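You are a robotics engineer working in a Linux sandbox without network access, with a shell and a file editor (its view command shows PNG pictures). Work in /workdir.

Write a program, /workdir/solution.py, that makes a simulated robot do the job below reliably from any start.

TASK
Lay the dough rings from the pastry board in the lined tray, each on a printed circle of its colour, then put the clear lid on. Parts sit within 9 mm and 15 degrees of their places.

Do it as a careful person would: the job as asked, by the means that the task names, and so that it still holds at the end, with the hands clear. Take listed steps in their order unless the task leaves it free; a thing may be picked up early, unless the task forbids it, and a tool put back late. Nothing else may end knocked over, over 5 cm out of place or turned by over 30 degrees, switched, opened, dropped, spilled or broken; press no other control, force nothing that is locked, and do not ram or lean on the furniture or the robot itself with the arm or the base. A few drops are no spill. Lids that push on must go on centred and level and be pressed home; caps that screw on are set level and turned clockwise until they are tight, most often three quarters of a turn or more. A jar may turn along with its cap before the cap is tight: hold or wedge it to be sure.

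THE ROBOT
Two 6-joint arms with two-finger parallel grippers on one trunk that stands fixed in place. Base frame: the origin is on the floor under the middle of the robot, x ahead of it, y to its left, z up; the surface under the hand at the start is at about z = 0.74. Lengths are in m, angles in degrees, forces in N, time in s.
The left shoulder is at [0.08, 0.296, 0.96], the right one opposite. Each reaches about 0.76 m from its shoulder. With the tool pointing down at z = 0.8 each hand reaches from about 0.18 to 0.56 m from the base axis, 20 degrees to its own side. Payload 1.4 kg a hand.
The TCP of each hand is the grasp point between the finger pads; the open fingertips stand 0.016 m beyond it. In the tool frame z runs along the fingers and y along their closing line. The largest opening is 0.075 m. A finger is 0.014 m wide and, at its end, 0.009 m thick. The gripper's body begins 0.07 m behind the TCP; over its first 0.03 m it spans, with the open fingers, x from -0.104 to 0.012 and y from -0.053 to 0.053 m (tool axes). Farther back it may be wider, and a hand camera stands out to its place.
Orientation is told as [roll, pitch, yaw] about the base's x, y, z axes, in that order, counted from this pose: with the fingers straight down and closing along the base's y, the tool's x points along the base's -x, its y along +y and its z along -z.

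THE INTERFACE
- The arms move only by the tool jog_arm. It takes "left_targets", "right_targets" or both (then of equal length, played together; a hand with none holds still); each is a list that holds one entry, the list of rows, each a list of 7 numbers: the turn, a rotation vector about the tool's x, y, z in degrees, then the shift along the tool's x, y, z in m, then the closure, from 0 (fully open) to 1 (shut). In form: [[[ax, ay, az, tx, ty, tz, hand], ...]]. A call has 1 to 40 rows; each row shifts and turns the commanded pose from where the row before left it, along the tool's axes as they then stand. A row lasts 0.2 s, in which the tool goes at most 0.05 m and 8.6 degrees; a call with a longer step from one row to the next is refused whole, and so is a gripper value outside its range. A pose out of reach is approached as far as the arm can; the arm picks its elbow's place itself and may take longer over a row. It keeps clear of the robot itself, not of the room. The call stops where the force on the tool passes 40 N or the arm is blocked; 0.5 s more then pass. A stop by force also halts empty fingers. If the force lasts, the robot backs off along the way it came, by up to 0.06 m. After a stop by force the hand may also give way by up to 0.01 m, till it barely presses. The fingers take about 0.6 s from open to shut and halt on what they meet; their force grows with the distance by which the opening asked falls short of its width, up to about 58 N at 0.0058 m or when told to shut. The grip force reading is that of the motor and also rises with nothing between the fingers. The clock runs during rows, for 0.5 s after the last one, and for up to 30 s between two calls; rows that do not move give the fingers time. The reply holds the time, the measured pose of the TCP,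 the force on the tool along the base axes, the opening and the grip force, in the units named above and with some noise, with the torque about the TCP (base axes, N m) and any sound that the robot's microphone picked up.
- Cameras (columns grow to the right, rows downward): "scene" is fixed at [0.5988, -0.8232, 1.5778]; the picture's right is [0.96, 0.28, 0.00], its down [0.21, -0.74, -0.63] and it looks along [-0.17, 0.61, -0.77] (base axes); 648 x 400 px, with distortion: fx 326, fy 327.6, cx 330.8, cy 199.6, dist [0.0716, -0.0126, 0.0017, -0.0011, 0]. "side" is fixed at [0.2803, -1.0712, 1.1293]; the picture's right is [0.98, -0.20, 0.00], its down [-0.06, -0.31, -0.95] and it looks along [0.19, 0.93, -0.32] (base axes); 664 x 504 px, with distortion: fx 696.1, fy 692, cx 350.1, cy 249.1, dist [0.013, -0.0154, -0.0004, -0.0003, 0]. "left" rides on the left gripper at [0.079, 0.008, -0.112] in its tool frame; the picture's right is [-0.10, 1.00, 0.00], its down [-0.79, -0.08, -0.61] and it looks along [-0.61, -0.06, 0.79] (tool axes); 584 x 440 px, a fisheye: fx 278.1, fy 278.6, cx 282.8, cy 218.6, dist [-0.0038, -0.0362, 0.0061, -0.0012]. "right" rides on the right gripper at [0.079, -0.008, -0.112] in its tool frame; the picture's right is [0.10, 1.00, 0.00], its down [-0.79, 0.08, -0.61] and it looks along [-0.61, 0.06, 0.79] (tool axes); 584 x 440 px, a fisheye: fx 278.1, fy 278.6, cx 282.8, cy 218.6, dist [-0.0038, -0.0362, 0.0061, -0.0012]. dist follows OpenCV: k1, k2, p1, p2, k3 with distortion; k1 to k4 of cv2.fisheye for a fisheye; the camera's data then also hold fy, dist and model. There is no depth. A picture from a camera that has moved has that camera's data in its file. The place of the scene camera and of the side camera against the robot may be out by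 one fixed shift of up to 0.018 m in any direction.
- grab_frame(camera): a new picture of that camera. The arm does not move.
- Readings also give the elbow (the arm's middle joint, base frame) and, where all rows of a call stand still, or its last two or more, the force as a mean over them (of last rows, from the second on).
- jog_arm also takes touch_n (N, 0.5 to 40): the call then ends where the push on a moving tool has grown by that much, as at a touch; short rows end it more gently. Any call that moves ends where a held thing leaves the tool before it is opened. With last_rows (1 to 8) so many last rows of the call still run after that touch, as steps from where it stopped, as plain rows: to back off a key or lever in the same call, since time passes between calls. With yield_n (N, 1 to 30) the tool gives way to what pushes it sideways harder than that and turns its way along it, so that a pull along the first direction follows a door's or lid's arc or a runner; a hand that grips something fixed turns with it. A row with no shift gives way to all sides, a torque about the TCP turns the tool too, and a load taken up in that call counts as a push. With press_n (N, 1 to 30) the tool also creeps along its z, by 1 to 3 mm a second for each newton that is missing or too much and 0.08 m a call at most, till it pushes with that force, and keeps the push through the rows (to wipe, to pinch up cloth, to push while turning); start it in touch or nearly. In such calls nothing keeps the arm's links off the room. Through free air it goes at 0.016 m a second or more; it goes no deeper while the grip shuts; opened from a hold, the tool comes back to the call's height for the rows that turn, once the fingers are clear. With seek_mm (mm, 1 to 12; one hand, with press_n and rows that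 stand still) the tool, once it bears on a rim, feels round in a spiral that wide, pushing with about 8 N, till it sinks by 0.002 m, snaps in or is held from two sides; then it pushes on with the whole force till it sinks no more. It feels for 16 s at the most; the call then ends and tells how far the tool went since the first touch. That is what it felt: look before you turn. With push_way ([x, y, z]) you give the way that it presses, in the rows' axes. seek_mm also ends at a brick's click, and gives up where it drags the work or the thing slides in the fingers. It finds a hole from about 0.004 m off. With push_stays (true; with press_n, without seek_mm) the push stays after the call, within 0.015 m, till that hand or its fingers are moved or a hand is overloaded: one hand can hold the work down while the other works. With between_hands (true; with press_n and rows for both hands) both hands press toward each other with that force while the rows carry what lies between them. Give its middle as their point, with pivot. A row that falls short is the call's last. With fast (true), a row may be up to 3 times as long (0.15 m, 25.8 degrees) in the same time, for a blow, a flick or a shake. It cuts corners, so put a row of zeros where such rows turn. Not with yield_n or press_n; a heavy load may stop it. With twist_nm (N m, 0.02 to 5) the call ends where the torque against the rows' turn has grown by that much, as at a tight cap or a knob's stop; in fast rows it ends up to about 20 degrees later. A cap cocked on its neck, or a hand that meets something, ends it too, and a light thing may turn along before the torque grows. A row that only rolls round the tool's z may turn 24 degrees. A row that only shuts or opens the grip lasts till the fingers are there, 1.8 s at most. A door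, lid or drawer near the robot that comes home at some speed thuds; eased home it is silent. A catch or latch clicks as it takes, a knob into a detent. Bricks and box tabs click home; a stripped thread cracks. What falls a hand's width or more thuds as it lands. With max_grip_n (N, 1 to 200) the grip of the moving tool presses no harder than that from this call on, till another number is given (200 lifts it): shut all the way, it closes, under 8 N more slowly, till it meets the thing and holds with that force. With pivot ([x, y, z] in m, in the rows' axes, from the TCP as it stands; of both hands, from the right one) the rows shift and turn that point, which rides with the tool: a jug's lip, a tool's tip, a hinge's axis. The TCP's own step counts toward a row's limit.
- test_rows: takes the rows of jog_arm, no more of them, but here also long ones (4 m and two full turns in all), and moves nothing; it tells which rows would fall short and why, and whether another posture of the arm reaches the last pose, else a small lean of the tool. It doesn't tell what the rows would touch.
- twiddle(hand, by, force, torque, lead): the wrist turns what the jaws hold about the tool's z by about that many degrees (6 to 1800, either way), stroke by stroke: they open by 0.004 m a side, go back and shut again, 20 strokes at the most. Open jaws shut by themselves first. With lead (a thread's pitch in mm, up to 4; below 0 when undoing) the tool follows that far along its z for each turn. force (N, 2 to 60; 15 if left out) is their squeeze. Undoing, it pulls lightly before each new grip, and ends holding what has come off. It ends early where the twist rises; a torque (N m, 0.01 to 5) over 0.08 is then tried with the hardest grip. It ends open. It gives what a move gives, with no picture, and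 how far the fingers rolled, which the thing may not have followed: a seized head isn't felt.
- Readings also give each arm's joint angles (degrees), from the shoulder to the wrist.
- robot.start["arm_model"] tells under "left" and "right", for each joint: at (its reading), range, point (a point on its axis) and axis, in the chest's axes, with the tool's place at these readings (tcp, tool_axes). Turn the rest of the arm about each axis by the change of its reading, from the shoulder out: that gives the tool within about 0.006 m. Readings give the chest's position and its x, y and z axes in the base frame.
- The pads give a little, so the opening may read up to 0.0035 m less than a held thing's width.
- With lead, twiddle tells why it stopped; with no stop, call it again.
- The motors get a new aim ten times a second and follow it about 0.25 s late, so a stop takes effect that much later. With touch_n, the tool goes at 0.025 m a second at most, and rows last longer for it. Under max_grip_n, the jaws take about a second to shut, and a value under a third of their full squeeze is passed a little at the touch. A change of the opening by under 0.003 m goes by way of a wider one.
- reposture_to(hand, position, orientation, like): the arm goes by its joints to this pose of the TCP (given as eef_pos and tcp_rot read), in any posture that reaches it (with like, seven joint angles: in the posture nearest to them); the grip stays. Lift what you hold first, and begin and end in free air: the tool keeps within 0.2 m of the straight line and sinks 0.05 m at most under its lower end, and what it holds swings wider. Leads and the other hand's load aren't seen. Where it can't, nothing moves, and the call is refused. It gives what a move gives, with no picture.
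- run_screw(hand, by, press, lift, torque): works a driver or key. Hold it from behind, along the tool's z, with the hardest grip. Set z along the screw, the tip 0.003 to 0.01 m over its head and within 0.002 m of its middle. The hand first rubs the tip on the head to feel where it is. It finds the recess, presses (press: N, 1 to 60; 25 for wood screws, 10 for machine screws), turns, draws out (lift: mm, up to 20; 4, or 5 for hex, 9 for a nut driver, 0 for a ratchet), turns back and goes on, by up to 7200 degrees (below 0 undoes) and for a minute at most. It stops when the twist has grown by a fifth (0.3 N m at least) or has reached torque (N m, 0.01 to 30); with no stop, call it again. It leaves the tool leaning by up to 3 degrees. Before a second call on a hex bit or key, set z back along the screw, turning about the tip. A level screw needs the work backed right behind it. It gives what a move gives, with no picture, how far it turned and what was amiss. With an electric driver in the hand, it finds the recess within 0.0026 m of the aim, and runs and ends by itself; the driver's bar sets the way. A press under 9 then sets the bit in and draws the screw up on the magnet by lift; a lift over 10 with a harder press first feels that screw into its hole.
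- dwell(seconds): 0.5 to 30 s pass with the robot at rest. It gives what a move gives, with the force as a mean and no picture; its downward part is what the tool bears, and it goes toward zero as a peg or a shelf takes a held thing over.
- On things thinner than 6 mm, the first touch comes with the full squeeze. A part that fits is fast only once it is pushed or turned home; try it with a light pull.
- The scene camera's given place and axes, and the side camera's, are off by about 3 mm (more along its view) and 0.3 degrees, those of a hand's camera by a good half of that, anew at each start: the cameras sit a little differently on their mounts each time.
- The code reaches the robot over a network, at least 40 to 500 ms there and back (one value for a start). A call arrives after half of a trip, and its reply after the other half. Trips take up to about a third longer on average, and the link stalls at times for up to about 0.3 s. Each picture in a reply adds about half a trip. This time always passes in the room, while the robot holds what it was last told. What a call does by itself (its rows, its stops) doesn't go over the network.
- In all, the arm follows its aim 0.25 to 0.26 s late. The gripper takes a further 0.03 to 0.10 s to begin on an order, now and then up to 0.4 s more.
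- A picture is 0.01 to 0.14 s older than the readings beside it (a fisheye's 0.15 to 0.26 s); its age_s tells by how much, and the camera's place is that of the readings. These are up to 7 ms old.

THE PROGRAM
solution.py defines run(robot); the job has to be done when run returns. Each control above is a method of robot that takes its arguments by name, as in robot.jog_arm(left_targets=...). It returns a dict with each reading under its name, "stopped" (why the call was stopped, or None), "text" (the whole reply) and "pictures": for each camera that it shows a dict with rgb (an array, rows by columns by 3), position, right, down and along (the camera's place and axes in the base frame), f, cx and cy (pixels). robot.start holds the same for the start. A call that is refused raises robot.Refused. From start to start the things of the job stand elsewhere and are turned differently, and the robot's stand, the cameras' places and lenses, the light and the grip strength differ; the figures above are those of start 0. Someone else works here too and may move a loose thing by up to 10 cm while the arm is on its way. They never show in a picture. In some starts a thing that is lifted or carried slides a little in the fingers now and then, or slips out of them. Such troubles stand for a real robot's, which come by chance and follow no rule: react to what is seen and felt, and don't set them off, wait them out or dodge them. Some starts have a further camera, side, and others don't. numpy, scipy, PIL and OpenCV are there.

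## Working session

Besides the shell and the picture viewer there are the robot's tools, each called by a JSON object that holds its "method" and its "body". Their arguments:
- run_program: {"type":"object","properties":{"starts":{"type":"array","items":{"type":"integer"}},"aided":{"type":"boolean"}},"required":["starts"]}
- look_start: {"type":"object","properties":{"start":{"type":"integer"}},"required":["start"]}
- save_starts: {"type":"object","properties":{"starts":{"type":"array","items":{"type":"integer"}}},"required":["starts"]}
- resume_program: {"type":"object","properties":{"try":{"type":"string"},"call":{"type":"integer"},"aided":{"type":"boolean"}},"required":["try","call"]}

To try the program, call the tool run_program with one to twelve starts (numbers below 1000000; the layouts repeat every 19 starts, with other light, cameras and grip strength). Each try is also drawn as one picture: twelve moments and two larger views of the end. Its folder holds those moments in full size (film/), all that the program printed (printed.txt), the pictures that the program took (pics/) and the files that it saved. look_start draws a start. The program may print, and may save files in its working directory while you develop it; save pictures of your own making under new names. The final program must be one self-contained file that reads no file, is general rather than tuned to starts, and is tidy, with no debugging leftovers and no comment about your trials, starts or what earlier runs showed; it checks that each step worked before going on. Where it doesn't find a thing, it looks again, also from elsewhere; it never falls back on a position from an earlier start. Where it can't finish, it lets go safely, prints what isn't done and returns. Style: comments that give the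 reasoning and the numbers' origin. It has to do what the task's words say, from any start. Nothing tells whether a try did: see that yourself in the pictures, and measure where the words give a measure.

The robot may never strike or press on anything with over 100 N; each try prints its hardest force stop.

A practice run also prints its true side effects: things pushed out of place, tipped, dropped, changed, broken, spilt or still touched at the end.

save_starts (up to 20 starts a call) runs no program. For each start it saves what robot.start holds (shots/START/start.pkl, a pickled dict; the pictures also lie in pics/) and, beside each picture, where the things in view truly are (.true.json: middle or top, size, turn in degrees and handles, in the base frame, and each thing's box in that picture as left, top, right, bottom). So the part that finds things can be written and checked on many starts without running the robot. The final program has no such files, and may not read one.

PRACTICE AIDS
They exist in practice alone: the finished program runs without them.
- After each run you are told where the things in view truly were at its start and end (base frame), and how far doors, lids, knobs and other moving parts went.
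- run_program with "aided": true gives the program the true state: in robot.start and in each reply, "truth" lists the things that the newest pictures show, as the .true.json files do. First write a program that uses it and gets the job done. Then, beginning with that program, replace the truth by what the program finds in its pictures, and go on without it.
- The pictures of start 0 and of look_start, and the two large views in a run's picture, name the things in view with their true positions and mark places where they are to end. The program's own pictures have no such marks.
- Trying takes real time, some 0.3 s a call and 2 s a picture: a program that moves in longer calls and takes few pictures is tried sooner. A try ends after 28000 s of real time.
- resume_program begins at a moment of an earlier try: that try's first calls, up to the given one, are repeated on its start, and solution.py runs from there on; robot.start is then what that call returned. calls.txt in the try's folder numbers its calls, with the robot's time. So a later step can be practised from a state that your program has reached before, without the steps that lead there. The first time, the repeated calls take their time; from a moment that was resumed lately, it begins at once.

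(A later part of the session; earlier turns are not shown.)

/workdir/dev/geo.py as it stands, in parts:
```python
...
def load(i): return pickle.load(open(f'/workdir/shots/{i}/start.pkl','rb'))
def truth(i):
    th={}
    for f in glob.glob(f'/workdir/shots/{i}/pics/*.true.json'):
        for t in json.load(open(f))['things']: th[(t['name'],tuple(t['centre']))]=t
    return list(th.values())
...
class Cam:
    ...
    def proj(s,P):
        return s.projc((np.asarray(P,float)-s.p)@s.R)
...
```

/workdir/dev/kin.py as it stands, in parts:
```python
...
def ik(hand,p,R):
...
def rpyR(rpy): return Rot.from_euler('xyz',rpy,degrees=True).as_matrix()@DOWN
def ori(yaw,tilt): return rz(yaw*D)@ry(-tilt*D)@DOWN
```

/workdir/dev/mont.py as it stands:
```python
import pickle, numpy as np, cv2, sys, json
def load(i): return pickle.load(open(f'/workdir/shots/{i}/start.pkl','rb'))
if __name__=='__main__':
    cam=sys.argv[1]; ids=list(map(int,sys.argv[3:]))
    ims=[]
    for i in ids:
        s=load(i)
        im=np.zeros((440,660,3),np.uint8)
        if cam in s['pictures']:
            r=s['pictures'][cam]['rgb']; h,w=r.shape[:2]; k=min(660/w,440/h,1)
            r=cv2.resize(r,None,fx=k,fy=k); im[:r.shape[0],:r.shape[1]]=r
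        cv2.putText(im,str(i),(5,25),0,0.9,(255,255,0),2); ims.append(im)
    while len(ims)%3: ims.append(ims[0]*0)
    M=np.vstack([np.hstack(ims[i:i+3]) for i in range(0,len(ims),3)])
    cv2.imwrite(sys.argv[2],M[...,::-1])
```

```bash
cd /workdir; python3 - <<'E'
import sys; sys.path.insert(0,'/workdir/dev')
from geo import *; from kin import *
for i in range(19):
    a=set((t['name'],tuple(t['centre'])) for t in truth(i)); b=set((t['name'],tuple(t['centre'])) for t in truth(i+19))
    s=load(i);s2=load(i+19)
    print(i,len(a),len(b),len(a&b),list(s2['pictures']),s['pictures']['scene']['position'],s2['pictures']['scene']['position'],s2['right_eef_pos'],s2['pictures']['right']['f'])
E
python3 dev/mont.py right view/m1.png 19 20 21 22 23 24 25 26 27 28 29 30
```

```text
0 16 16 16 ['scene', 'right', 'left', 'side'] [ 0.5988 -0.8232  1.5778] [ 0.4902 -0.8305  1.5921] [0.2883, -0.4173, 0.9558] 278.1
1 16 16 12 ['scene', 'right', 'left', 'side'] [ 0.6168 -0.8322  1.572 ] [ 0.6405 -0.6518  1.721 ] [0.2646, -0.0527, 0.9604] 278.1
2 16 16 11 ['scene', 'right', 'left', 'side'] [ 0.4975 -0.8832  1.4163] [ 0.4895 -0.6702  1.6788] [0.3052, -0.3815, 0.9573] 278.1
3 16 16 15 ['scene', 'right', 'left', 'side'] [ 0.3796 -0.7683  1.7161] [ 0.4419 -0.9573  1.5288] [0.2658, -0.0474, 0.9604] 278.1
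4 16 16 12 ['scene', 'right', 'left', 'side'] [ 0.5401 -0.8157  1.6471] [ 0.4873 -0.8382  1.6258] [0.2669, -0.0453, 1.0044] 278.1
5 16 16 16 ['scene', 'right', 'left', 'side'] [ 0.5965 -0.7408  1.685 ] [ 0.6647 -0.8927  1.5136] [0.256, -0.087, 0.9913] 278.1
6 16 16 13 ['scene', 'right', 'left', 'side'] [ 0.5408 -0.6595  1.6824] [ 0.4828 -1.4385  1.933 ] [0.2699, 0.0037, 0.9607] 278.1
7 16 16 14 ['scene', 'right', 'left', 'side'] [ 0.5039 -0.9667  1.4557] [ 0.7053 -0.6514  1.725 ] [0.3237, -0.0821, 0.9598] 278.1
8 16 16 12 ['scene', 'right', 'left', 'side'] [ 0.5888 -0.8759  1.5683] [ 0.5401 -0.8783  1.5745] [0.2907, -0.4121, 0.9846] 278.1
9 16 16 16 ['scene', 'right', 'left', 'side'] [ 0.7129 -0.7886  1.7103] [ 0.5551 -1.004   1.5133] [0.3152, -0.1023, 0.9602] 278.1
10 16 16 11 ['scene', 'right', 'left', 'side'] [-0.2243  0.2558  1.639 ] [-0.0596 -1.1011  1.6456] [0.3205, -0.0862, 0.9605] 278.1
11 16 16 16 ['scene', 'right', 'left', 'side'] [ 0.5442 -0.6238  1.6831] [ 0.5312 -0.5797  1.7165] [0.2687, -0.0244, 0.9603] 278.1
12 16 16 16 ['scene', 'right', 'left', 'side'] [ 0.5444 -0.9783  1.4601] [ 0.5893 -0.7597  1.7011] [0.2607, -0.0691, 0.9988] 278.1
13 16 16 12 ['scene', 'right', 'left', 'side'] [ 0.6541 -0.8794  2.013 ] [ 0.373  -0.9786  1.4077] [0.2618, -0.0679, 1.0148] 278.1
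14 16 16 12 ['scene', 'right', 'left', 'side'] [ 0.483  -0.8581  1.5556] [ 0.4124 -1.2401  1.6257] [0.3205, -0.0886, 0.96] 278.1
15 16 16 16 ['scene', 'right', 'left', 'side'] [ 0.5819 -0.8933  1.5211] [ 0.5352 -0.9304  1.4865] [0.2686, -0.0491, 1.0008] 278.1
16 16 16 14 ['scene', 'right', 'left', 'side'] [ 0.2925 -0.9432  1.4258] [ 0.6318 -0.8337  1.5582] [0.2644, -0.0575, 0.9607] 278.1
17 16 16 15 ['scene', 'right', 'left', 'side'] [ 0.5839 -0.9197  1.5443] [ 0.7149 -1.1207  1.8193] [0.2664, -0.0404, 0.9603] 278.1
18 16 16 16 ['scene', 'right', 'left', 'side'] [ 0.6046 -0.7497  1.7623] [ 0.6589 -0.9912  1.4976] [0.2701, -0.0211, 0.96] 278.1
```

View /workdir/view/m1.png

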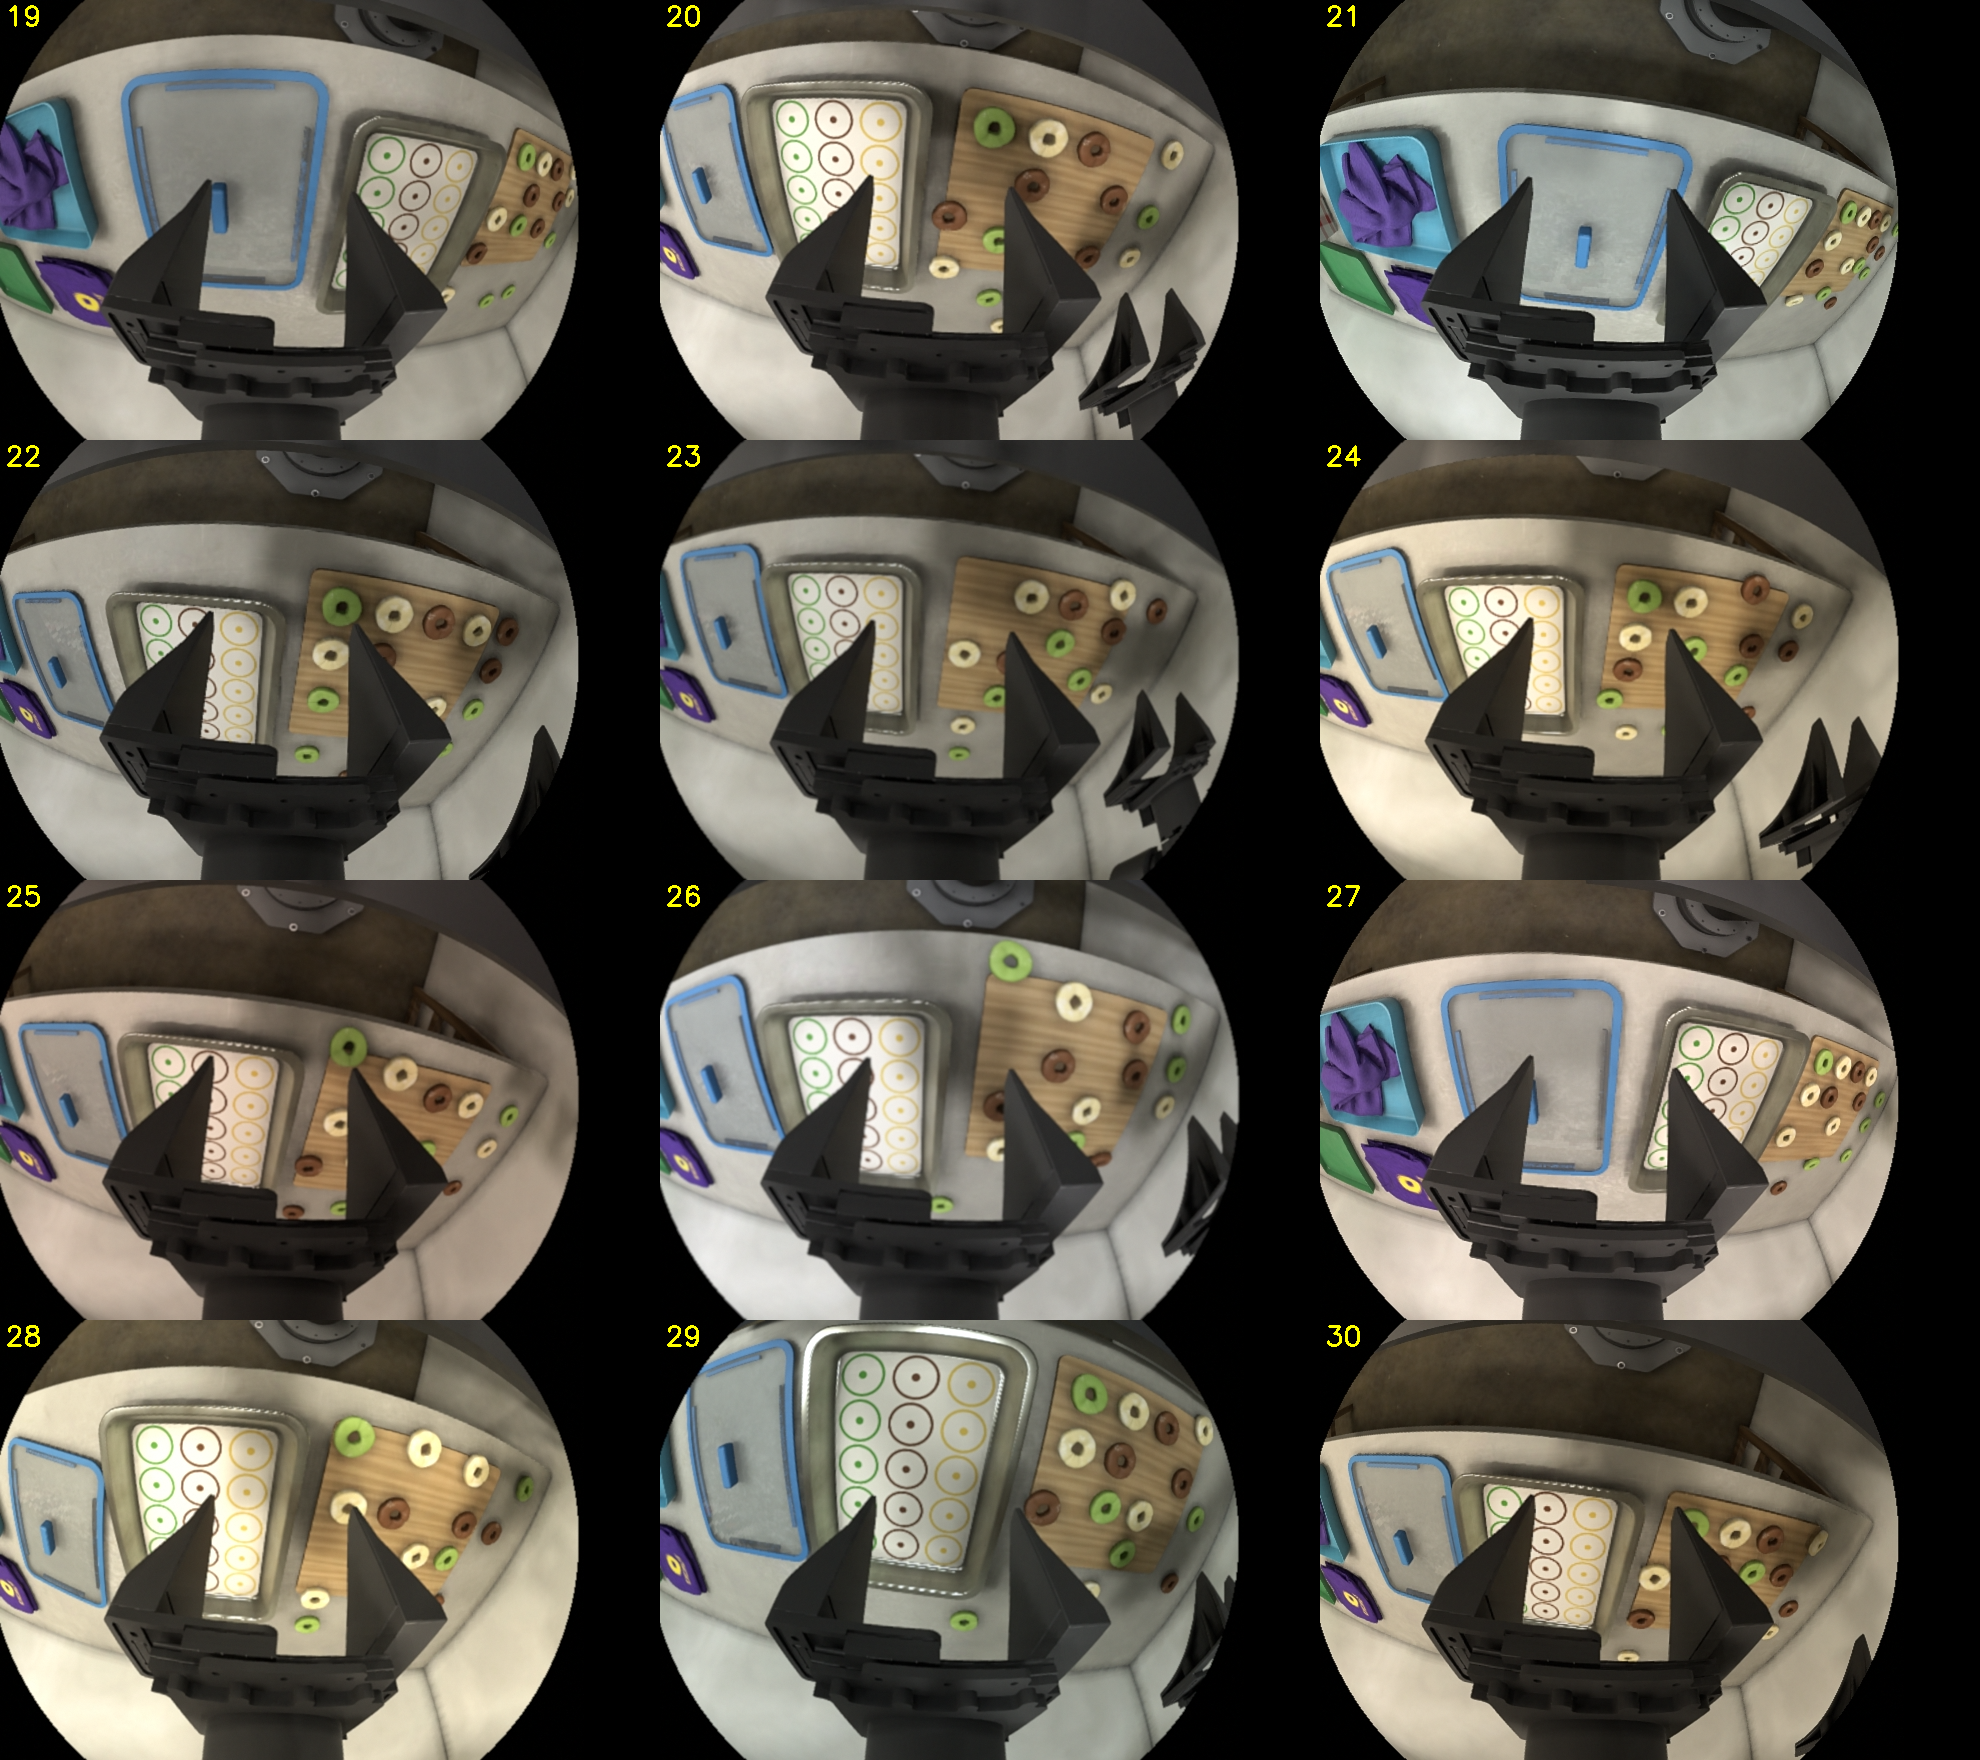

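```bash
cd /workdir; cat > dev/base.py <<'E'
import pickle, time
LOG=[]
def slim(r):
    return {k:v for k,v in r.items()}
class Arm:
    def __init__(s,robot,hand):
        s.robot,s.hand=robot,hand; s.take(robot.start); s.cp,s.cR=s.p.copy(),s.R.copy(); s.grip=0.
    def take(s,r):
        s.r=r; h=s.hand
        s.p=np.array(r[h+'_eef_pos']); s.R=rpyR(r[h+'_tcp_rot']); s.q=np.array(r[h+'_joint angles']); s.F=np.array(r[h+'_force'])
    def rows(s,way,step=0.03,turn=6.):
        out=[]; p,R=s.cp,s.cR
        for P,Q in way:
            P=np.array(P,float); v=Rot.from_matrix(R.T@Q).as_rotvec(degrees=True)
            n=max(1,int(np.ceil(max(np.linalg.norm(P-p)/step,np.linalg.norm(v)/turn)))); d=(P-p)/n
            for i in range(n):
                out.append([*map(float,v/n),*map(float,R.T@d),float(s.grip)]); R=R@Rot.from_rotvec(v/n,degrees=True).as_matrix()
            p=P
        return out,p,R
    def go(s,way,step=0.03,turn=6.,still=0,tag='',**kw):
        rows,p,R=s.rows(way,step,turn); rows+=[[0,0,0,0,0,0,float(s.grip)]]*still
        t=time.time()
        r=s.robot.jog_arm(**{s.hand+'_targets':[rows]},**kw); s.take(r); s.cp,s.cR=p,R
        print(tag,s.hand,'t %.1f'%r['time_s'],'real %.1f'%(time.time()-t),'cmd',p.round(4),'err',((s.p-p)*1000).round(1),Rot.from_matrix(s.R@R.T).as_rotvec(degrees=True).round(1),'F',s.F,'open',r[s.hand+'_opening'],r[s.hand+'_grip_force'],r['stopped'],list(r.get('pictures',{})))
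        LOG.append(dict(kind='go',hand=s.hand,cp=p,cR=R,tag=tag,r={k:v for k,v in r.items() if k!='pictures'}))
        return r
    def pic(s,cam=None,tag=''):
        t=time.time(); r=s.robot.grab_frame(camera=cam or s.hand); s.take(r)
        LOG.append(dict(kind='pic',hand=s.hand,cam=cam or s.hand,tag=tag,cp=s.cp,cR=s.cR,r=r)); return r
def dump(robot):
    pickle.dump(dict(start=robot.start,log=LOG),open('log.pkl','wb'))
E
cat > dev/e1.py <<'E'
def run(robot):
    np.set_printoptions(suppress=True,linewidth=200)
    R_,L_=Arm(robot,'right'),Arm(robot,'left')
    try:
        tr=[t for t in robot.start['truth'] if 'tray' in t['name']][0]; c=np.array(tr['centre'])
        for i in range(2): r=R_.go([(R_.cp,R_.cR)],tag='still')
        print(r['text']); print({k:type(v) for k,v in r.items()})
        L_.go([([0.3,0.35,0.98],ori(0,0))])
        rng=np.random.default_rng(1)
        for i in range(36):
            while True:
                p=np.array([c[0]+rng.uniform(-.12,.14),c[1]+rng.uniform(-.08,.25),rng.uniform(0.82,0.95)]); tilt=rng.uniform(0,30)
                az=np.degrees(np.arctan2(p[1]+.3,p[0]-.06)); Q=ori(rng.uniform(-30,30)+az*.5,tilt)
                if ik('right',p,Q)[1]>0.015 and abs(ik('right',p,Q)[0][4])<85: break
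            R_.go([(p,Q)],still=2); r=R_.pic()
        print(r['text'])
        print(robot.test_rows(right_targets=[[[0,0,0,-0.4,0,0,0]]]))
        R_.go([([0.3,-0.4,0.96],ori(0,0))])
        for i in range(24):
            while True:
                p=np.array([c[0]+rng.uniform(-.15,.14),c[1]+rng.uniform(.1,.5),rng.uniform(0.82,0.95)]); tilt=rng.uniform(0,30)
                az=np.degrees(np.arctan2(p[1]-.3,p[0]-.06)); Q=ori(rng.uniform(-30,30)+az*.5,tilt)
                if ik('left',p,Q)[1]>0.015 and abs(ik('left',p,Q)[0][4])<85: break
            L_.go([(p,Q)],still=2); L_.pic()
    finally: dump(robot)
E
cat dev/kin.py dev/base.py dev/e1.py > solution.py
```

```text
(no output)
```

{"method": "run_program", "body": {"starts": [0], "aided": true}}

```text
start 0: the program crashed; ended at 6 s after 5 calls; force stops 0; side effects: none; picture: runs/004_start0/film.png
truly, at the start (base frame, m): lined tray middle [0.454, -0.203, 0.761], turned -90.0 degrees; plain dough ring middle [0.267, 0.255, 0.757], turned -88.0 degrees; plain dough ring middle [0.417, -0.009, 0.757], turned 1.0 degrees; plain dough ring middle [0.344, 0.304, 0.748], turned 10.0 degrees; plain dough ring middle [0.287, 0.079, 0.757], turned -136.0 degrees; plain dough ring middle [0.636, -0.022, 0.748], turned 149.0 degrees; cocoa dough ring middle [0.358, 0.223, 0.757], turned -2.0 degrees; cocoa dough ring middle [0.502, -0.013, 0.757], turned -143.0 degrees; cocoa dough ring middle [0.288, 0.151, 0.757], turned 157.0 degrees; cocoa dough ring middle [0.359, 0.078, 0.757], turned 132.0 degrees; cocoa dough ring middle [0.436, 0.176, 0.757], turned -47.0 degrees; pandan dough ring middle [0.287, 0.007, 0.757], turned -69.0 degrees; pandan dough ring middle [0.478, 0.31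, 0.748], turned -128.0 degrees; pandan dough ring middle [0.688, 0.164, 0.748], turned 67.0 degrees; pandan dough ring middle [0.666, 0.252, 0.748], turned 47.0 degrees; pandan dough ring middle [0.431, 0.079, 0.757], turned 40.0 degrees
truly, at the end (base frame, m): lined tray middle [0.454, -0.203, 0.761], turned -90.0 degrees; plain dough ring middle [0.267, 0.255, 0.757], turned -88.0 degrees; plain dough ring middle [0.417, -0.009, 0.757], turned 1.0 degrees; plain dough ring middle [0.344, 0.304, 0.748], turned 10.0 degrees; plain dough ring middle [0.287, 0.079, 0.757], turned -136.0 degrees; plain dough ring middle [0.636, -0.022, 0.748], turned 149.0 degrees; cocoa dough ring middle [0.358, 0.223, 0.757], turned -2.0 degrees; cocoa dough ring middle [0.506, 0.05, 0.757], turned -147.0 degrees; cocoa dough ring middle [0.288, 0.151, 0.757], turned 157.0 degrees; cocoa dough ring middle [0.359, 0.078, 0.757], turned 132.0 degrees; cocoa dough ring middle [0.436, 0.176, 0.757], turned -47.0 degrees; pandan dough ring middle [0.287, 0.007, 0.757], turned -69.0 degrees; pandan dough ring middle [0.478, 0.31, 0.748], turned -128.0 degrees; pandan dough ring middle [0.688, 0.164, 0.748], turned 67.0 degrees; pandan dough ring middle [0.666, 0.252, 0.748], turned 47.0 degrees; pandan dough ring middle [0.431, 0.079, 0.757], turned 40.0 degrees
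 0.075
left_grip_force: 0.1
left_joint angles: [10.3, 6.5, 0.0, 86.8, 86.7, 90.5, 10.1]
left_elbow: [0.11, 0.2897, 1.2214]
right_eef_pos: [0.3184, -0.0941, 0.9603]
right_tcp_rot: [0.1, 0.1, 0.8]
right_force: [0.2, -0.2, -0.3]
right_mean force: [-0.17, -0.02, -0.19]
right_moment: [0.0, -0.02, -0.01]
right_opening: 0.0748
right_grip_force: 0.1
right_joint angles: [34.3, 20.8, 0.0, 84.3, 74.8, 89.9, 33.5]
right_elbow: [0.156, -0.2367, 1.2096]
right joints allow a turn about the tool's z of: [80.0, -160.0]
chest position: [-0.0, 0.0, 0.9599]
chest axes: [[1.0, 0.0, 0.0], [0.0, 1.0, 0.0], [0.0, 0.0, 1.0]]
{'stopped': <class 'NoneType'>, 'text': <class 'str'>, 'time_s': <class 'float'>, 'left_eef_pos': <class 'list'>, 'left_tcp_rot': <class 'list'>, 'left_force': <class 'list'>, 'left_mean force': <class 'list'>, 'left_moment': <class 'list'>, 'left_opening': <class 'float'>, 'left_grip_force': <class 'float'>, 'left_joint angles': <class 'list'>, 'left_elbow': <class 'list'>, 'right_eef_pos': <class 'list'>, 'right_tcp_rot': <class 'list'>, 'right_force': <class 'list'>, 'right_mean force': <class 'list'>, 'right_moment': <class 'list'>, 'right_opening': <class 'float'>, 'right_grip_force': <class 'float'>, 'right_joint angles': <class 'list'>, 'right_elbow': <class 'list'>, "right joints allow a turn about the tool's z of": <class 'list'>, 'chest position': <class 'list'>, 'chest axes': <class 'list'>, 'truth': <class 'list'>, 'pictures': <class 'dict'>}
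 left t 3.3 real 1.7 cmd [0.3  0.35 0.98] err [-3.5  0.2  0.4] [0.6 1.3 1.3] F [ 4.  -0.3  1.4] open 0.075 0.1 None []
 right t 6.0 real 3.7 cmd [0.4671 0.0307 0.8387] err [-3.8 -5.3  4. ] [ 0.2  0.9 -0.6] F [-5.6 -5.8 -0.1] open 0.0748 0.2 None []
Traceback (most recent call last):
  File "solution.py", line 73, in run
    R_.go([(p,Q)],still=2); r=R_.pic()
                              ~~~~~~^^
  File "solution.py", line 55, in pic
    t=time.time(); r=s.robot.grab_frame(camera=cam or s.hand); s.take(r)
                                                               ~~~~~~^^^
  File "solution.py", line 37, in take
    s.p=np.array(r[h+'_eef_pos']); s.R=rpyR(r[h+'_tcp_rot']); s.q=np.array(r[h+'_joint angles']); s.F=np.array(r[h+'_force'])
                 ~^^^^^^^^^^^^^^
KeyError: 'right_eef_pos'
```

```bash
cd /workdir; ls -R runs/004_start0 | head -40; cat runs/004_start0/calls.txt | cut -c1-200; sed -i 's/r=s.robot.grab_frame(camera=cam or s.hand); s.take(r)/r=s.robot.grab_frame(camera=cam or s.hand)/; s/tag=tag,cp=s.cp,cR=s.cR,r=r/tag=tag,cp=s.cp,cR=s.cR,r=r,p=s.p,R=s.R,q=s.q,F=s.F,last={k:v for k,v in s.r.items() if k!="pictures"}/' dev/base.py; sed -i "s/print(r\['text'\]); print({k:type(v) for k,v in r.items()})/pass/" dev/e1.py; cat dev/kin.py dev/base.py dev/e1.py > solution.py
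```

```text
runs/004_start0:
calls.txt
film
film.png
log.pkl
pics
printed.txt
solution.py

runs/004_start0/film:
00_0s.png
01_0s.png
02_0s.png
03_6s.png
04_6s.png
05_6s.png
06_6s.png
07_6s.png
08_6s.png
09_6s.png
10_6s.png
11_6s.png

runs/004_start0/pics:
000_left.json
000_left.png
000_right.json
000_right.png
000_scene.json
000_scene.png
000_side.json
000_side.png
006_right.json
006_right.png
1 0.9 s jog_arm
2 1.8 s jog_arm
3 3.3 s jog_arm
4 6.0 s jog_arm
5 6.2 s grab_frame
```

{"method": "run_program", "body": {"starts": [0,3], "aided": true}}

```text
start 0: the program ran to its end; ended at 173 s after 125 calls; force stops 0; side effects: none; picture: runs/005_start0/film.png
truly, at the start (base frame, m): lined tray middle [0.454, -0.203, 0.761], turned -90.0 degrees; plain dough ring middle [0.267, 0.255, 0.757], turned -88.0 degrees; plain dough ring middle [0.417, -0.009, 0.757], turned 1.0 degrees; plain dough ring middle [0.344, 0.304, 0.748], turned 10.0 degrees; plain dough ring middle [0.287, 0.079, 0.757], turned -136.0 degrees; plain dough ring middle [0.636, -0.022, 0.748], turned 149.0 degrees; cocoa dough ring middle [0.358, 0.223, 0.757], turned -2.0 degrees; cocoa dough ring middle [0.502, -0.013, 0.757], turned -143.0 degrees; cocoa dough ring middle [0.288, 0.151, 0.757], turned 157.0 degrees; cocoa dough ring middle [0.359, 0.078, 0.757], turned 132.0 degrees; cocoa dough ring middle [0.436, 0.176, 0.757], turned -47.0 degrees; pandan dough ring middle [0.287, 0.007, 0.757], turned -69.0 degrees; pandan dough ring middle [0.478, 0.31, 0.748], turned -128.0 degrees; pandan dough ring middle [0.688, 0.164, 0.748], turned 67.0 degrees; pandan dough ring middle [0.666, 0.252, 0.748], turned 47.0 degrees; pandan dough ring middle [0.431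, 0.079, 0.757], turned 40.0 degrees
truly, at the end (base frame, m): lined tray middle [0.454, -0.203, 0.761], turned -90.0 degrees; plain dough ring middle [0.267, 0.255, 0.757], turned -88.0 degrees; plain dough ring middle [0.417, -0.009, 0.757], turned 1.0 degrees; plain dough ring middle [0.344, 0.304, 0.748], turned 10.0 degrees; plain dough ring middle [0.287, 0.079, 0.757], turned -136.0 degrees; plain dough ring middle [0.636, -0.022, 0.748], turned 149.0 degrees; cocoa dough ring middle [0.358, 0.223, 0.757], turned -2.0 degrees; cocoa dough ring middle [0.502, -0.013, 0.757], turned -143.0 degrees; cocoa dough ring middle [0.288, 0.151, 0.757], turned 157.0 degrees; cocoa dough ring middle [0.359, 0.078, 0.757], turned 132.0 degrees; cocoa dough ring middle [0.436, 0.176, 0.757], turned -47.0 degrees; pandan dough ring middle [0.287, 0.007, 0.757], turned -69.0 degrees; pandan dough ring middle [0.478, 0.31, 0.748], turned -128.0 degrees; pandan dough ring middle [0.688, 0.164, 0.748], turned 67.0 degrees; pandan dough ring middle [0.666, 0.252, 0.748], turned 47.0 degrees; pandan dough ring middle [0.431, 0.079, 0.757], turned 40.0 degrees
-0.9] F [-1.8  3.4  0.4] open 0.075 0.0 None []
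 left t 121.2 real 3.7 cmd [0.4383 0.2508 0.8612] err [-0.   0.8  2.2] [ 0.7 -0.9  0.6] F [-7.8  0.9 -0.6] open 0.075 0.0 None []
 left t 124.9 real 4.3 cmd [ 0.3219 -0.0658  0.9452] err [-3.1 -0.9  4.1] [-1.   0.1  0.4] F [-4.2  6.  -2.6] open 0.075 0.0 None []
 left t 127.3 real 2.8 cmd [0.3423 0.0517 0.8641] err [-3.6 -1.4 -5.7] [0.5 1.2 0.3] F [ 3.5 -3.8 -0.6] open 0.075 0.0 None []
 left t 130.3 real 3.0 cmd [0.3278 0.2677 0.9009] err [-4.8  1.2 -5.9] [0.6 0.6 0.4] F [-3.  -0.2 -1.9] open 0.075 0.1 None []
 left t 133.3 real 2.8 cmd [0.5382 0.2117 0.939 ] err [-0.1 -0.   4.4] [-0.4 -0.8 -0.6] F [-7.9  2.  -2.3] open 0.075 0.1 None []
 left t 137.3 real 3.7 cmd [ 0.3515 -0.0934  0.8285] err [-4.   4.7  2.2] [ 0.1  0.6 -0.7] F [-4.2  5.9  1. ] open 0.075 0.0 None []
 left t 140.2 real 2.8 cmd [0.3844 0.1171 0.8925] err [ 3.9 -2.2 -6.1] [0.4 0.  0.8] F [ 3.3 -1.5 -1.4] open 0.075 0.0 None []
 left t 143.1 real 2.7 cmd [0.471  0.2837 0.8796] err [-7.1  2.1  1.4] [0.4 0.5 0.9] F [-6.3 -0.6  0.5] open 0.075 0.0 None []
 left t 145.6 real 2.3 cmd [0.4158 0.1212 0.9006] err [-2.7 -1.2  1.5] [-0.9 -0.5 -0.7] F [-6.3  3.3 -1.3] open 0.075 0.1 None []
 left t 148.0 real 1.9 cmd [0.3209 0.153  0.826 ] err [-0.8  2.  -4.1] [1.  0.9 1.2] F [ 4.3 -1.6 -0.9] open 0.075 0.0 None []
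 left t 150.2 real 1.6 cmd [0.3828 0.1275 0.9247] err [-2.  -2.7 -1.2] [-0.  -0.1 -0.8] F [-3.5  0.2 -1.7] open 0.075 0.0 None []
 left t 153.2 real 2.6 cmd [0.5431 0.1954 0.8365] err [-7.2 -1.9  4. ] [-0.5  0.8 -1.1] F [-7.1  1.5 -0.1] open 0.075 0.1 None []
 left t 156.1 real 2.1 cmd [0.3556 0.1478 0.8456] err [ 4.   2.7 -3.9] [ 0.5 -0.   0.8] F [ 5.4 -2.8 -1. ] open 0.075 0.0 None []
 left t 158.5 real 1.8 cmd [0.4554 0.0886 0.8903] err [-0.2  0.6  5.5] [-1.  -0.6 -0.4] F [-8.4  4.4 -2. ] open 0.075 0.1 None []
 left t 161.2 real 2.5 cmd [0.3846 0.2621 0.887 ] err [-1.6 -0.5 -5.2] [0.6 1.1 0.7] F [ 6.  -1.8  0.8] open 0.075 0.2 None []
 left t 164.2 real 2.4 cmd [0.4447 0.0475 0.901 ] err [0.6 1.4 5.7] [-0.1 -0.9 -0.1] F [-6.7  5.  -1.6] open 0.075 0.1 None []
 left t 167.0 real 2.3 cmd [0.4145 0.1673 0.8465] err [-2.7 -2.2 -7.2] [ 0.2  1.3 -1. ] F [ 5.2 -2.1 -0.6] open 0.075 0.1 None []
 left t 169.4 real 2.3 cmd [0.4077 0.275  0.9256] err [-0.9  1.  -3.1] [0.3 0.6 0.8] F [ 4.5 -0.7  0.9] open 0.075 0.0 None []
 left t 172.4 real 2.7 cmd [0.4424 0.0513 0.8998] err [ 0.7 -0.2  5.8] [-0.8 -0.5 -0.7] F [-8.3  5.6 -2.6] open 0.075 0.1 None []

start 3: the program ran to its end; ended at 151 s after 125 calls; force stops 0; side effects: none; picture: runs/005_start3/film.png
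truly, at the start (base frame, m): lined tray middle [0.509, -0.189, 0.761], turned -91.0 degrees; plain dough ring middle [0.337, 0.223, 0.757], turned 90.0 degrees; plain dough ring middle [0.409, 0.007, 0.757], turned -161.0 degrees; plain dough ring middle [0.498, 0.213, 0.757], turned -106.0 degrees; plain dough ring middle [0.337, 0.079, 0.757], turned -136.0 degrees; plain dough ring middle [0.609, 0.119, 0.753], turned -118.0 degrees; cocoa dough ring middle [0.411, 0.31, 0.748], turned -173.0 degrees; cocoa dough ring middle [0.74, 0.121, 0.748], turned 151.0 degrees; cocoa dough ring middle [0.338, 0.151, 0.757], turned 157.0 degrees; cocoa dough ring middle [0.409, 0.078, 0.757], turned 132.0 degrees; cocoa dough ring middle [0.33, 0.304, 0.748], turned -156.0 degrees; pandan dough ring middle [0.337, 0.007, 0.757], turned -69.0 degrees; pandan dough ring middle [0.505, 0.323, 0.748], turned -74.0 degrees; pandan dough ring middle [0.661, 0.011, 0.748], turned 108.0 degrees; pandan dough ring middle [0.63, 0.313, 0.748], turned -13.0 degrees; pandan dough ring middle [0.497, 0.012, 0.757], turned 168.0 degrees
truly, at the end (base frame, m): lined tray middle [0.509, -0.189, 0.761], turned -91.0 degrees; plain dough ring middle [0.337, 0.223, 0.757], turned 90.0 degrees; plain dough ring middle [0.409, 0.007, 0.757], turned -161.0 degrees; plain dough ring middle [0.498, 0.213, 0.757], turned -106.0 degrees; plain dough ring middle [0.337, 0.079, 0.757], turned -136.0 degrees; plain dough ring middle [0.609, 0.119, 0.753], turned -118.0 degrees; cocoa dough ring middle [0.411, 0.31, 0.748], turned -173.0 degrees; cocoa dough ring middle [0.74, 0.121, 0.748], turned 151.0 degrees; cocoa dough ring middle [0.338, 0.151, 0.757], turned 157.0 degrees; cocoa dough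 ring middle [0.409, 0.078, 0.757], turned 132.0 degrees; cocoa dough ring middle [0.33, 0.304, 0.748], turned -156.0 degrees; pandan dough ring middle [0.337, 0.007, 0.757], turned -69.0 degrees; pandan dough ring middle [0.505, 0.323, 0.748], turned -74.0 degrees; pandan dough ring middle [0.661, 0.011, 0.748], turned 108.0 degrees; pandan dough ring middle [0.63, 0.313, 0.748], turned -13.0 degrees; pandan dough ring middle [0.497, 0.012, 0.757], turned 168.0 degrees
] open 0.0749 0.0 None []
 left t 109.2 real 2.6 cmd [0.4695 0.1813 0.8465] err [-3.3 -2.9 -8.8] [-0.1  1.9 -1. ] F [ 7.2 -2.6  0. ] open 0.0749 0.1 None []
 left t 111.3 real 2.5 cmd [0.4627 0.289  0.9256] err [ 0.5  1.1 -2.9] [0.1 1.1 0.8] F [ 5.  -0.2  0.9] open 0.0749 0.0 None []
 left t 113.3 real 2.4 cmd [0.4972 0.1668 0.8699] err [-7.9  0.5  1.4] [-0.2  0.9 -0.9] F [-4.   1.6  0. ] open 0.0749 0.1 None []
 left t 115.2 real 2.1 cmd [0.4459 0.2366 0.8807] err [-0.6 -0.7  3.5] [ 0.4 -0.8  0.5] F [-7.3  0.  -1.7] open 0.0749 0.0 None []
 left t 117.7 real 3.0 cmd [0.4219 0.0398 0.8904] err [-2.2 -1.   5.4] [-0.9 -0.3 -0.6] F [-6.2  5.2 -1.8] open 0.0749 0.1 None []
 left t 120.6 real 2.9 cmd [0.4199 0.3077 0.9144] err [-0.4  1.6 -3.1] [0.4 1.3 0.9] F [4.1 0.1 0.8] open 0.0749 0.1 None []
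 left t 123.4 real 3.0 cmd [0.5566 0.087  0.8741] err [-0.  -1.4  7.7] [-0.8 -0.8 -0.7] F [-10.2   4.9  -1.7] open 0.0749 0.1 None []
 left t 125.3 real 1.8 cmd [0.4391 0.0792 0.8815] err [-1.4 -0.4 -7.7] [ 0.3  1.6 -0.7] F [ 5.6 -3.3  0.3] open 0.0749 0.0 None []
 left t 127.8 real 2.4 cmd [0.5221 0.2589 0.8457] err [0.2 0.6 5.3] [ 0.3 -1.   0.6] F [-9.3  0.9 -1. ] open 0.0749 0.1 None []
 left t 130.2 real 2.5 cmd [0.3988 0.1334 0.8946] err [-0.9 -0.9 -5.1] [-0.1  1.3 -0.4] F [ 6.6 -1.8  0.6] open 0.0749 0.1 None []
 left t 132.7 real 2.3 cmd [0.5204 0.0803 0.9393] err [-5.   5.9  4.8] [0.5 0.3 1.2] F [-7.6  4.6 -1.6] open 0.0749 0.1 None []
 left t 135.6 real 2.8 cmd [0.4073 0.2772 0.8404] err [-2.9  0.1 -5. ] [0.5 1.3 0.8] F [ 4.5 -2.  -0.5] open 0.0749 0.0 None []
 left t 138.6 real 2.8 cmd [0.5679 0.0688 0.8574] err [-0.1 -0.1  9.4] [-0.7 -0.9 -0.5] F [-9.9  4.4 -1.1] open 0.0749 0.1 None []
 left t 141.3 real 2.3 cmd [0.5661 0.2967 0.9192] err [ -1.6  -1.  -10.5] [-0.3  0.8 -0.5] F [-3.2 -0.1 -2.5] open 0.0749 0.0 None []
 left t 143.4 real 1.8 cmd [0.4643 0.2641 0.847 ] err [-1.9 -0.3 -6.2] [-0.2  1.5 -0.5] F [ 6.9 -1.4 -0.8] open 0.0749 0.1 None []
 left t 145.1 real 1.2 cmd [0.5152 0.2661 0.9153] err [ 0.6 -2.5  6.6] [ 0.4 -1.2  0.6] F [-8.5 -1.  -2.2] open 0.0749 0.0 None []
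 left t 146.7 real 1.3 cmd [0.4957 0.2597 0.8379] err [-2.7  2.4 -3.7] [ 0.3  1.1 -0.3] F [ 3.7 -0.1  0.8] open 0.0749 0.0 None []
 left t 148.6 real 1.6 cmd [0.4855 0.1502 0.8848] err [-2.9 -0.7 -2.5] [-0.6  0.3 -0.6] F [-5.   1.8 -1.3] open 0.0749 0.0 None []
 left t 150.4 real 1.8 cmd [0.4545 0.1538 0.9147] err [1.7 3.5 4.8] [-0.  -1.2  1. ] F [-6.2  3.2 -1.6] open 0.0749 0.1 None []
```

```bash
cd /workdir; grep -v "^ left t\|^ right t" runs/005_start0/printed.txt | cut -c1-600 | head -20; python3 - <<'E'
import sys; sys.path.insert(0,'/workdir/dev')
from geo import *; from kin import *
L=pickle.load(open('runs/005_start0/log.pkl','rb'))
pics=[l for l in L['log'] if l['kind']=='pic']
print({k:(v if k not in('pictures','truth') else 0) for k,v in pics[0]['r'].items()})
ims=[]
for l in pics[0:8]+pics[36:40]:
    c=Cam(l['r']['pictures'][l['cam']]); im=c.rgb.copy()
    for t in l['r']['truth']:
        u=c.proj(t['centre']); cv2.drawMarker(im,(int(u[0]),int(u[1])),(255,0,0),0,8)
    ims.append(im)
cv2.imwrite('view/a.png',np.vstack([np.hstack(ims[i:i+3]) for i in range(0,12,3)])[...,::-1])
E
```

```text
still right t 0.9 real 1.0 cmd [ 0.3185 -0.0942  0.9603] err [-0.1  0.1  0. ] [0. 0. 0.] F [-0.4  0.   0.4] open 0.0748 0.1 None []
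still right t 1.8 real 1.0 cmd [ 0.3185 -0.0942  0.9603] err [-0.1  0.1  0. ] [0. 0. 0.] F [ 0.2 -0.2 -0.3] open 0.0748 0.1 None []
taken
{'stopped': None, 'text': "right hand would fall short: row 1 (row 1: the arm can't take that pose from this posture; short by 0.288 m and 0.0 degrees; no clear posture reaches the last pose from here)", 'right hand would fall short': "row 1 (row 1: the arm can't take that pose from this posture; short by 0.288 m and 0.0 degrees; no clear posture reaches the last pose from here)", 'truth': [{'name': 'lined tray', 'centre': [0.454, -0.203, 0.761], 'size': [0.257, 0.358, 0.042], 'yaw': -90.0, 'tilt': 0, 'foot_top_z': [0.74, 0.782]}, {'name': 'plain dough ring', 'centre': [0.267, 0.255, 0.757], '
{'stopped': None, 'text': 'taken', 'taken': '', 'truth': 0, 'pictures': 0}
```

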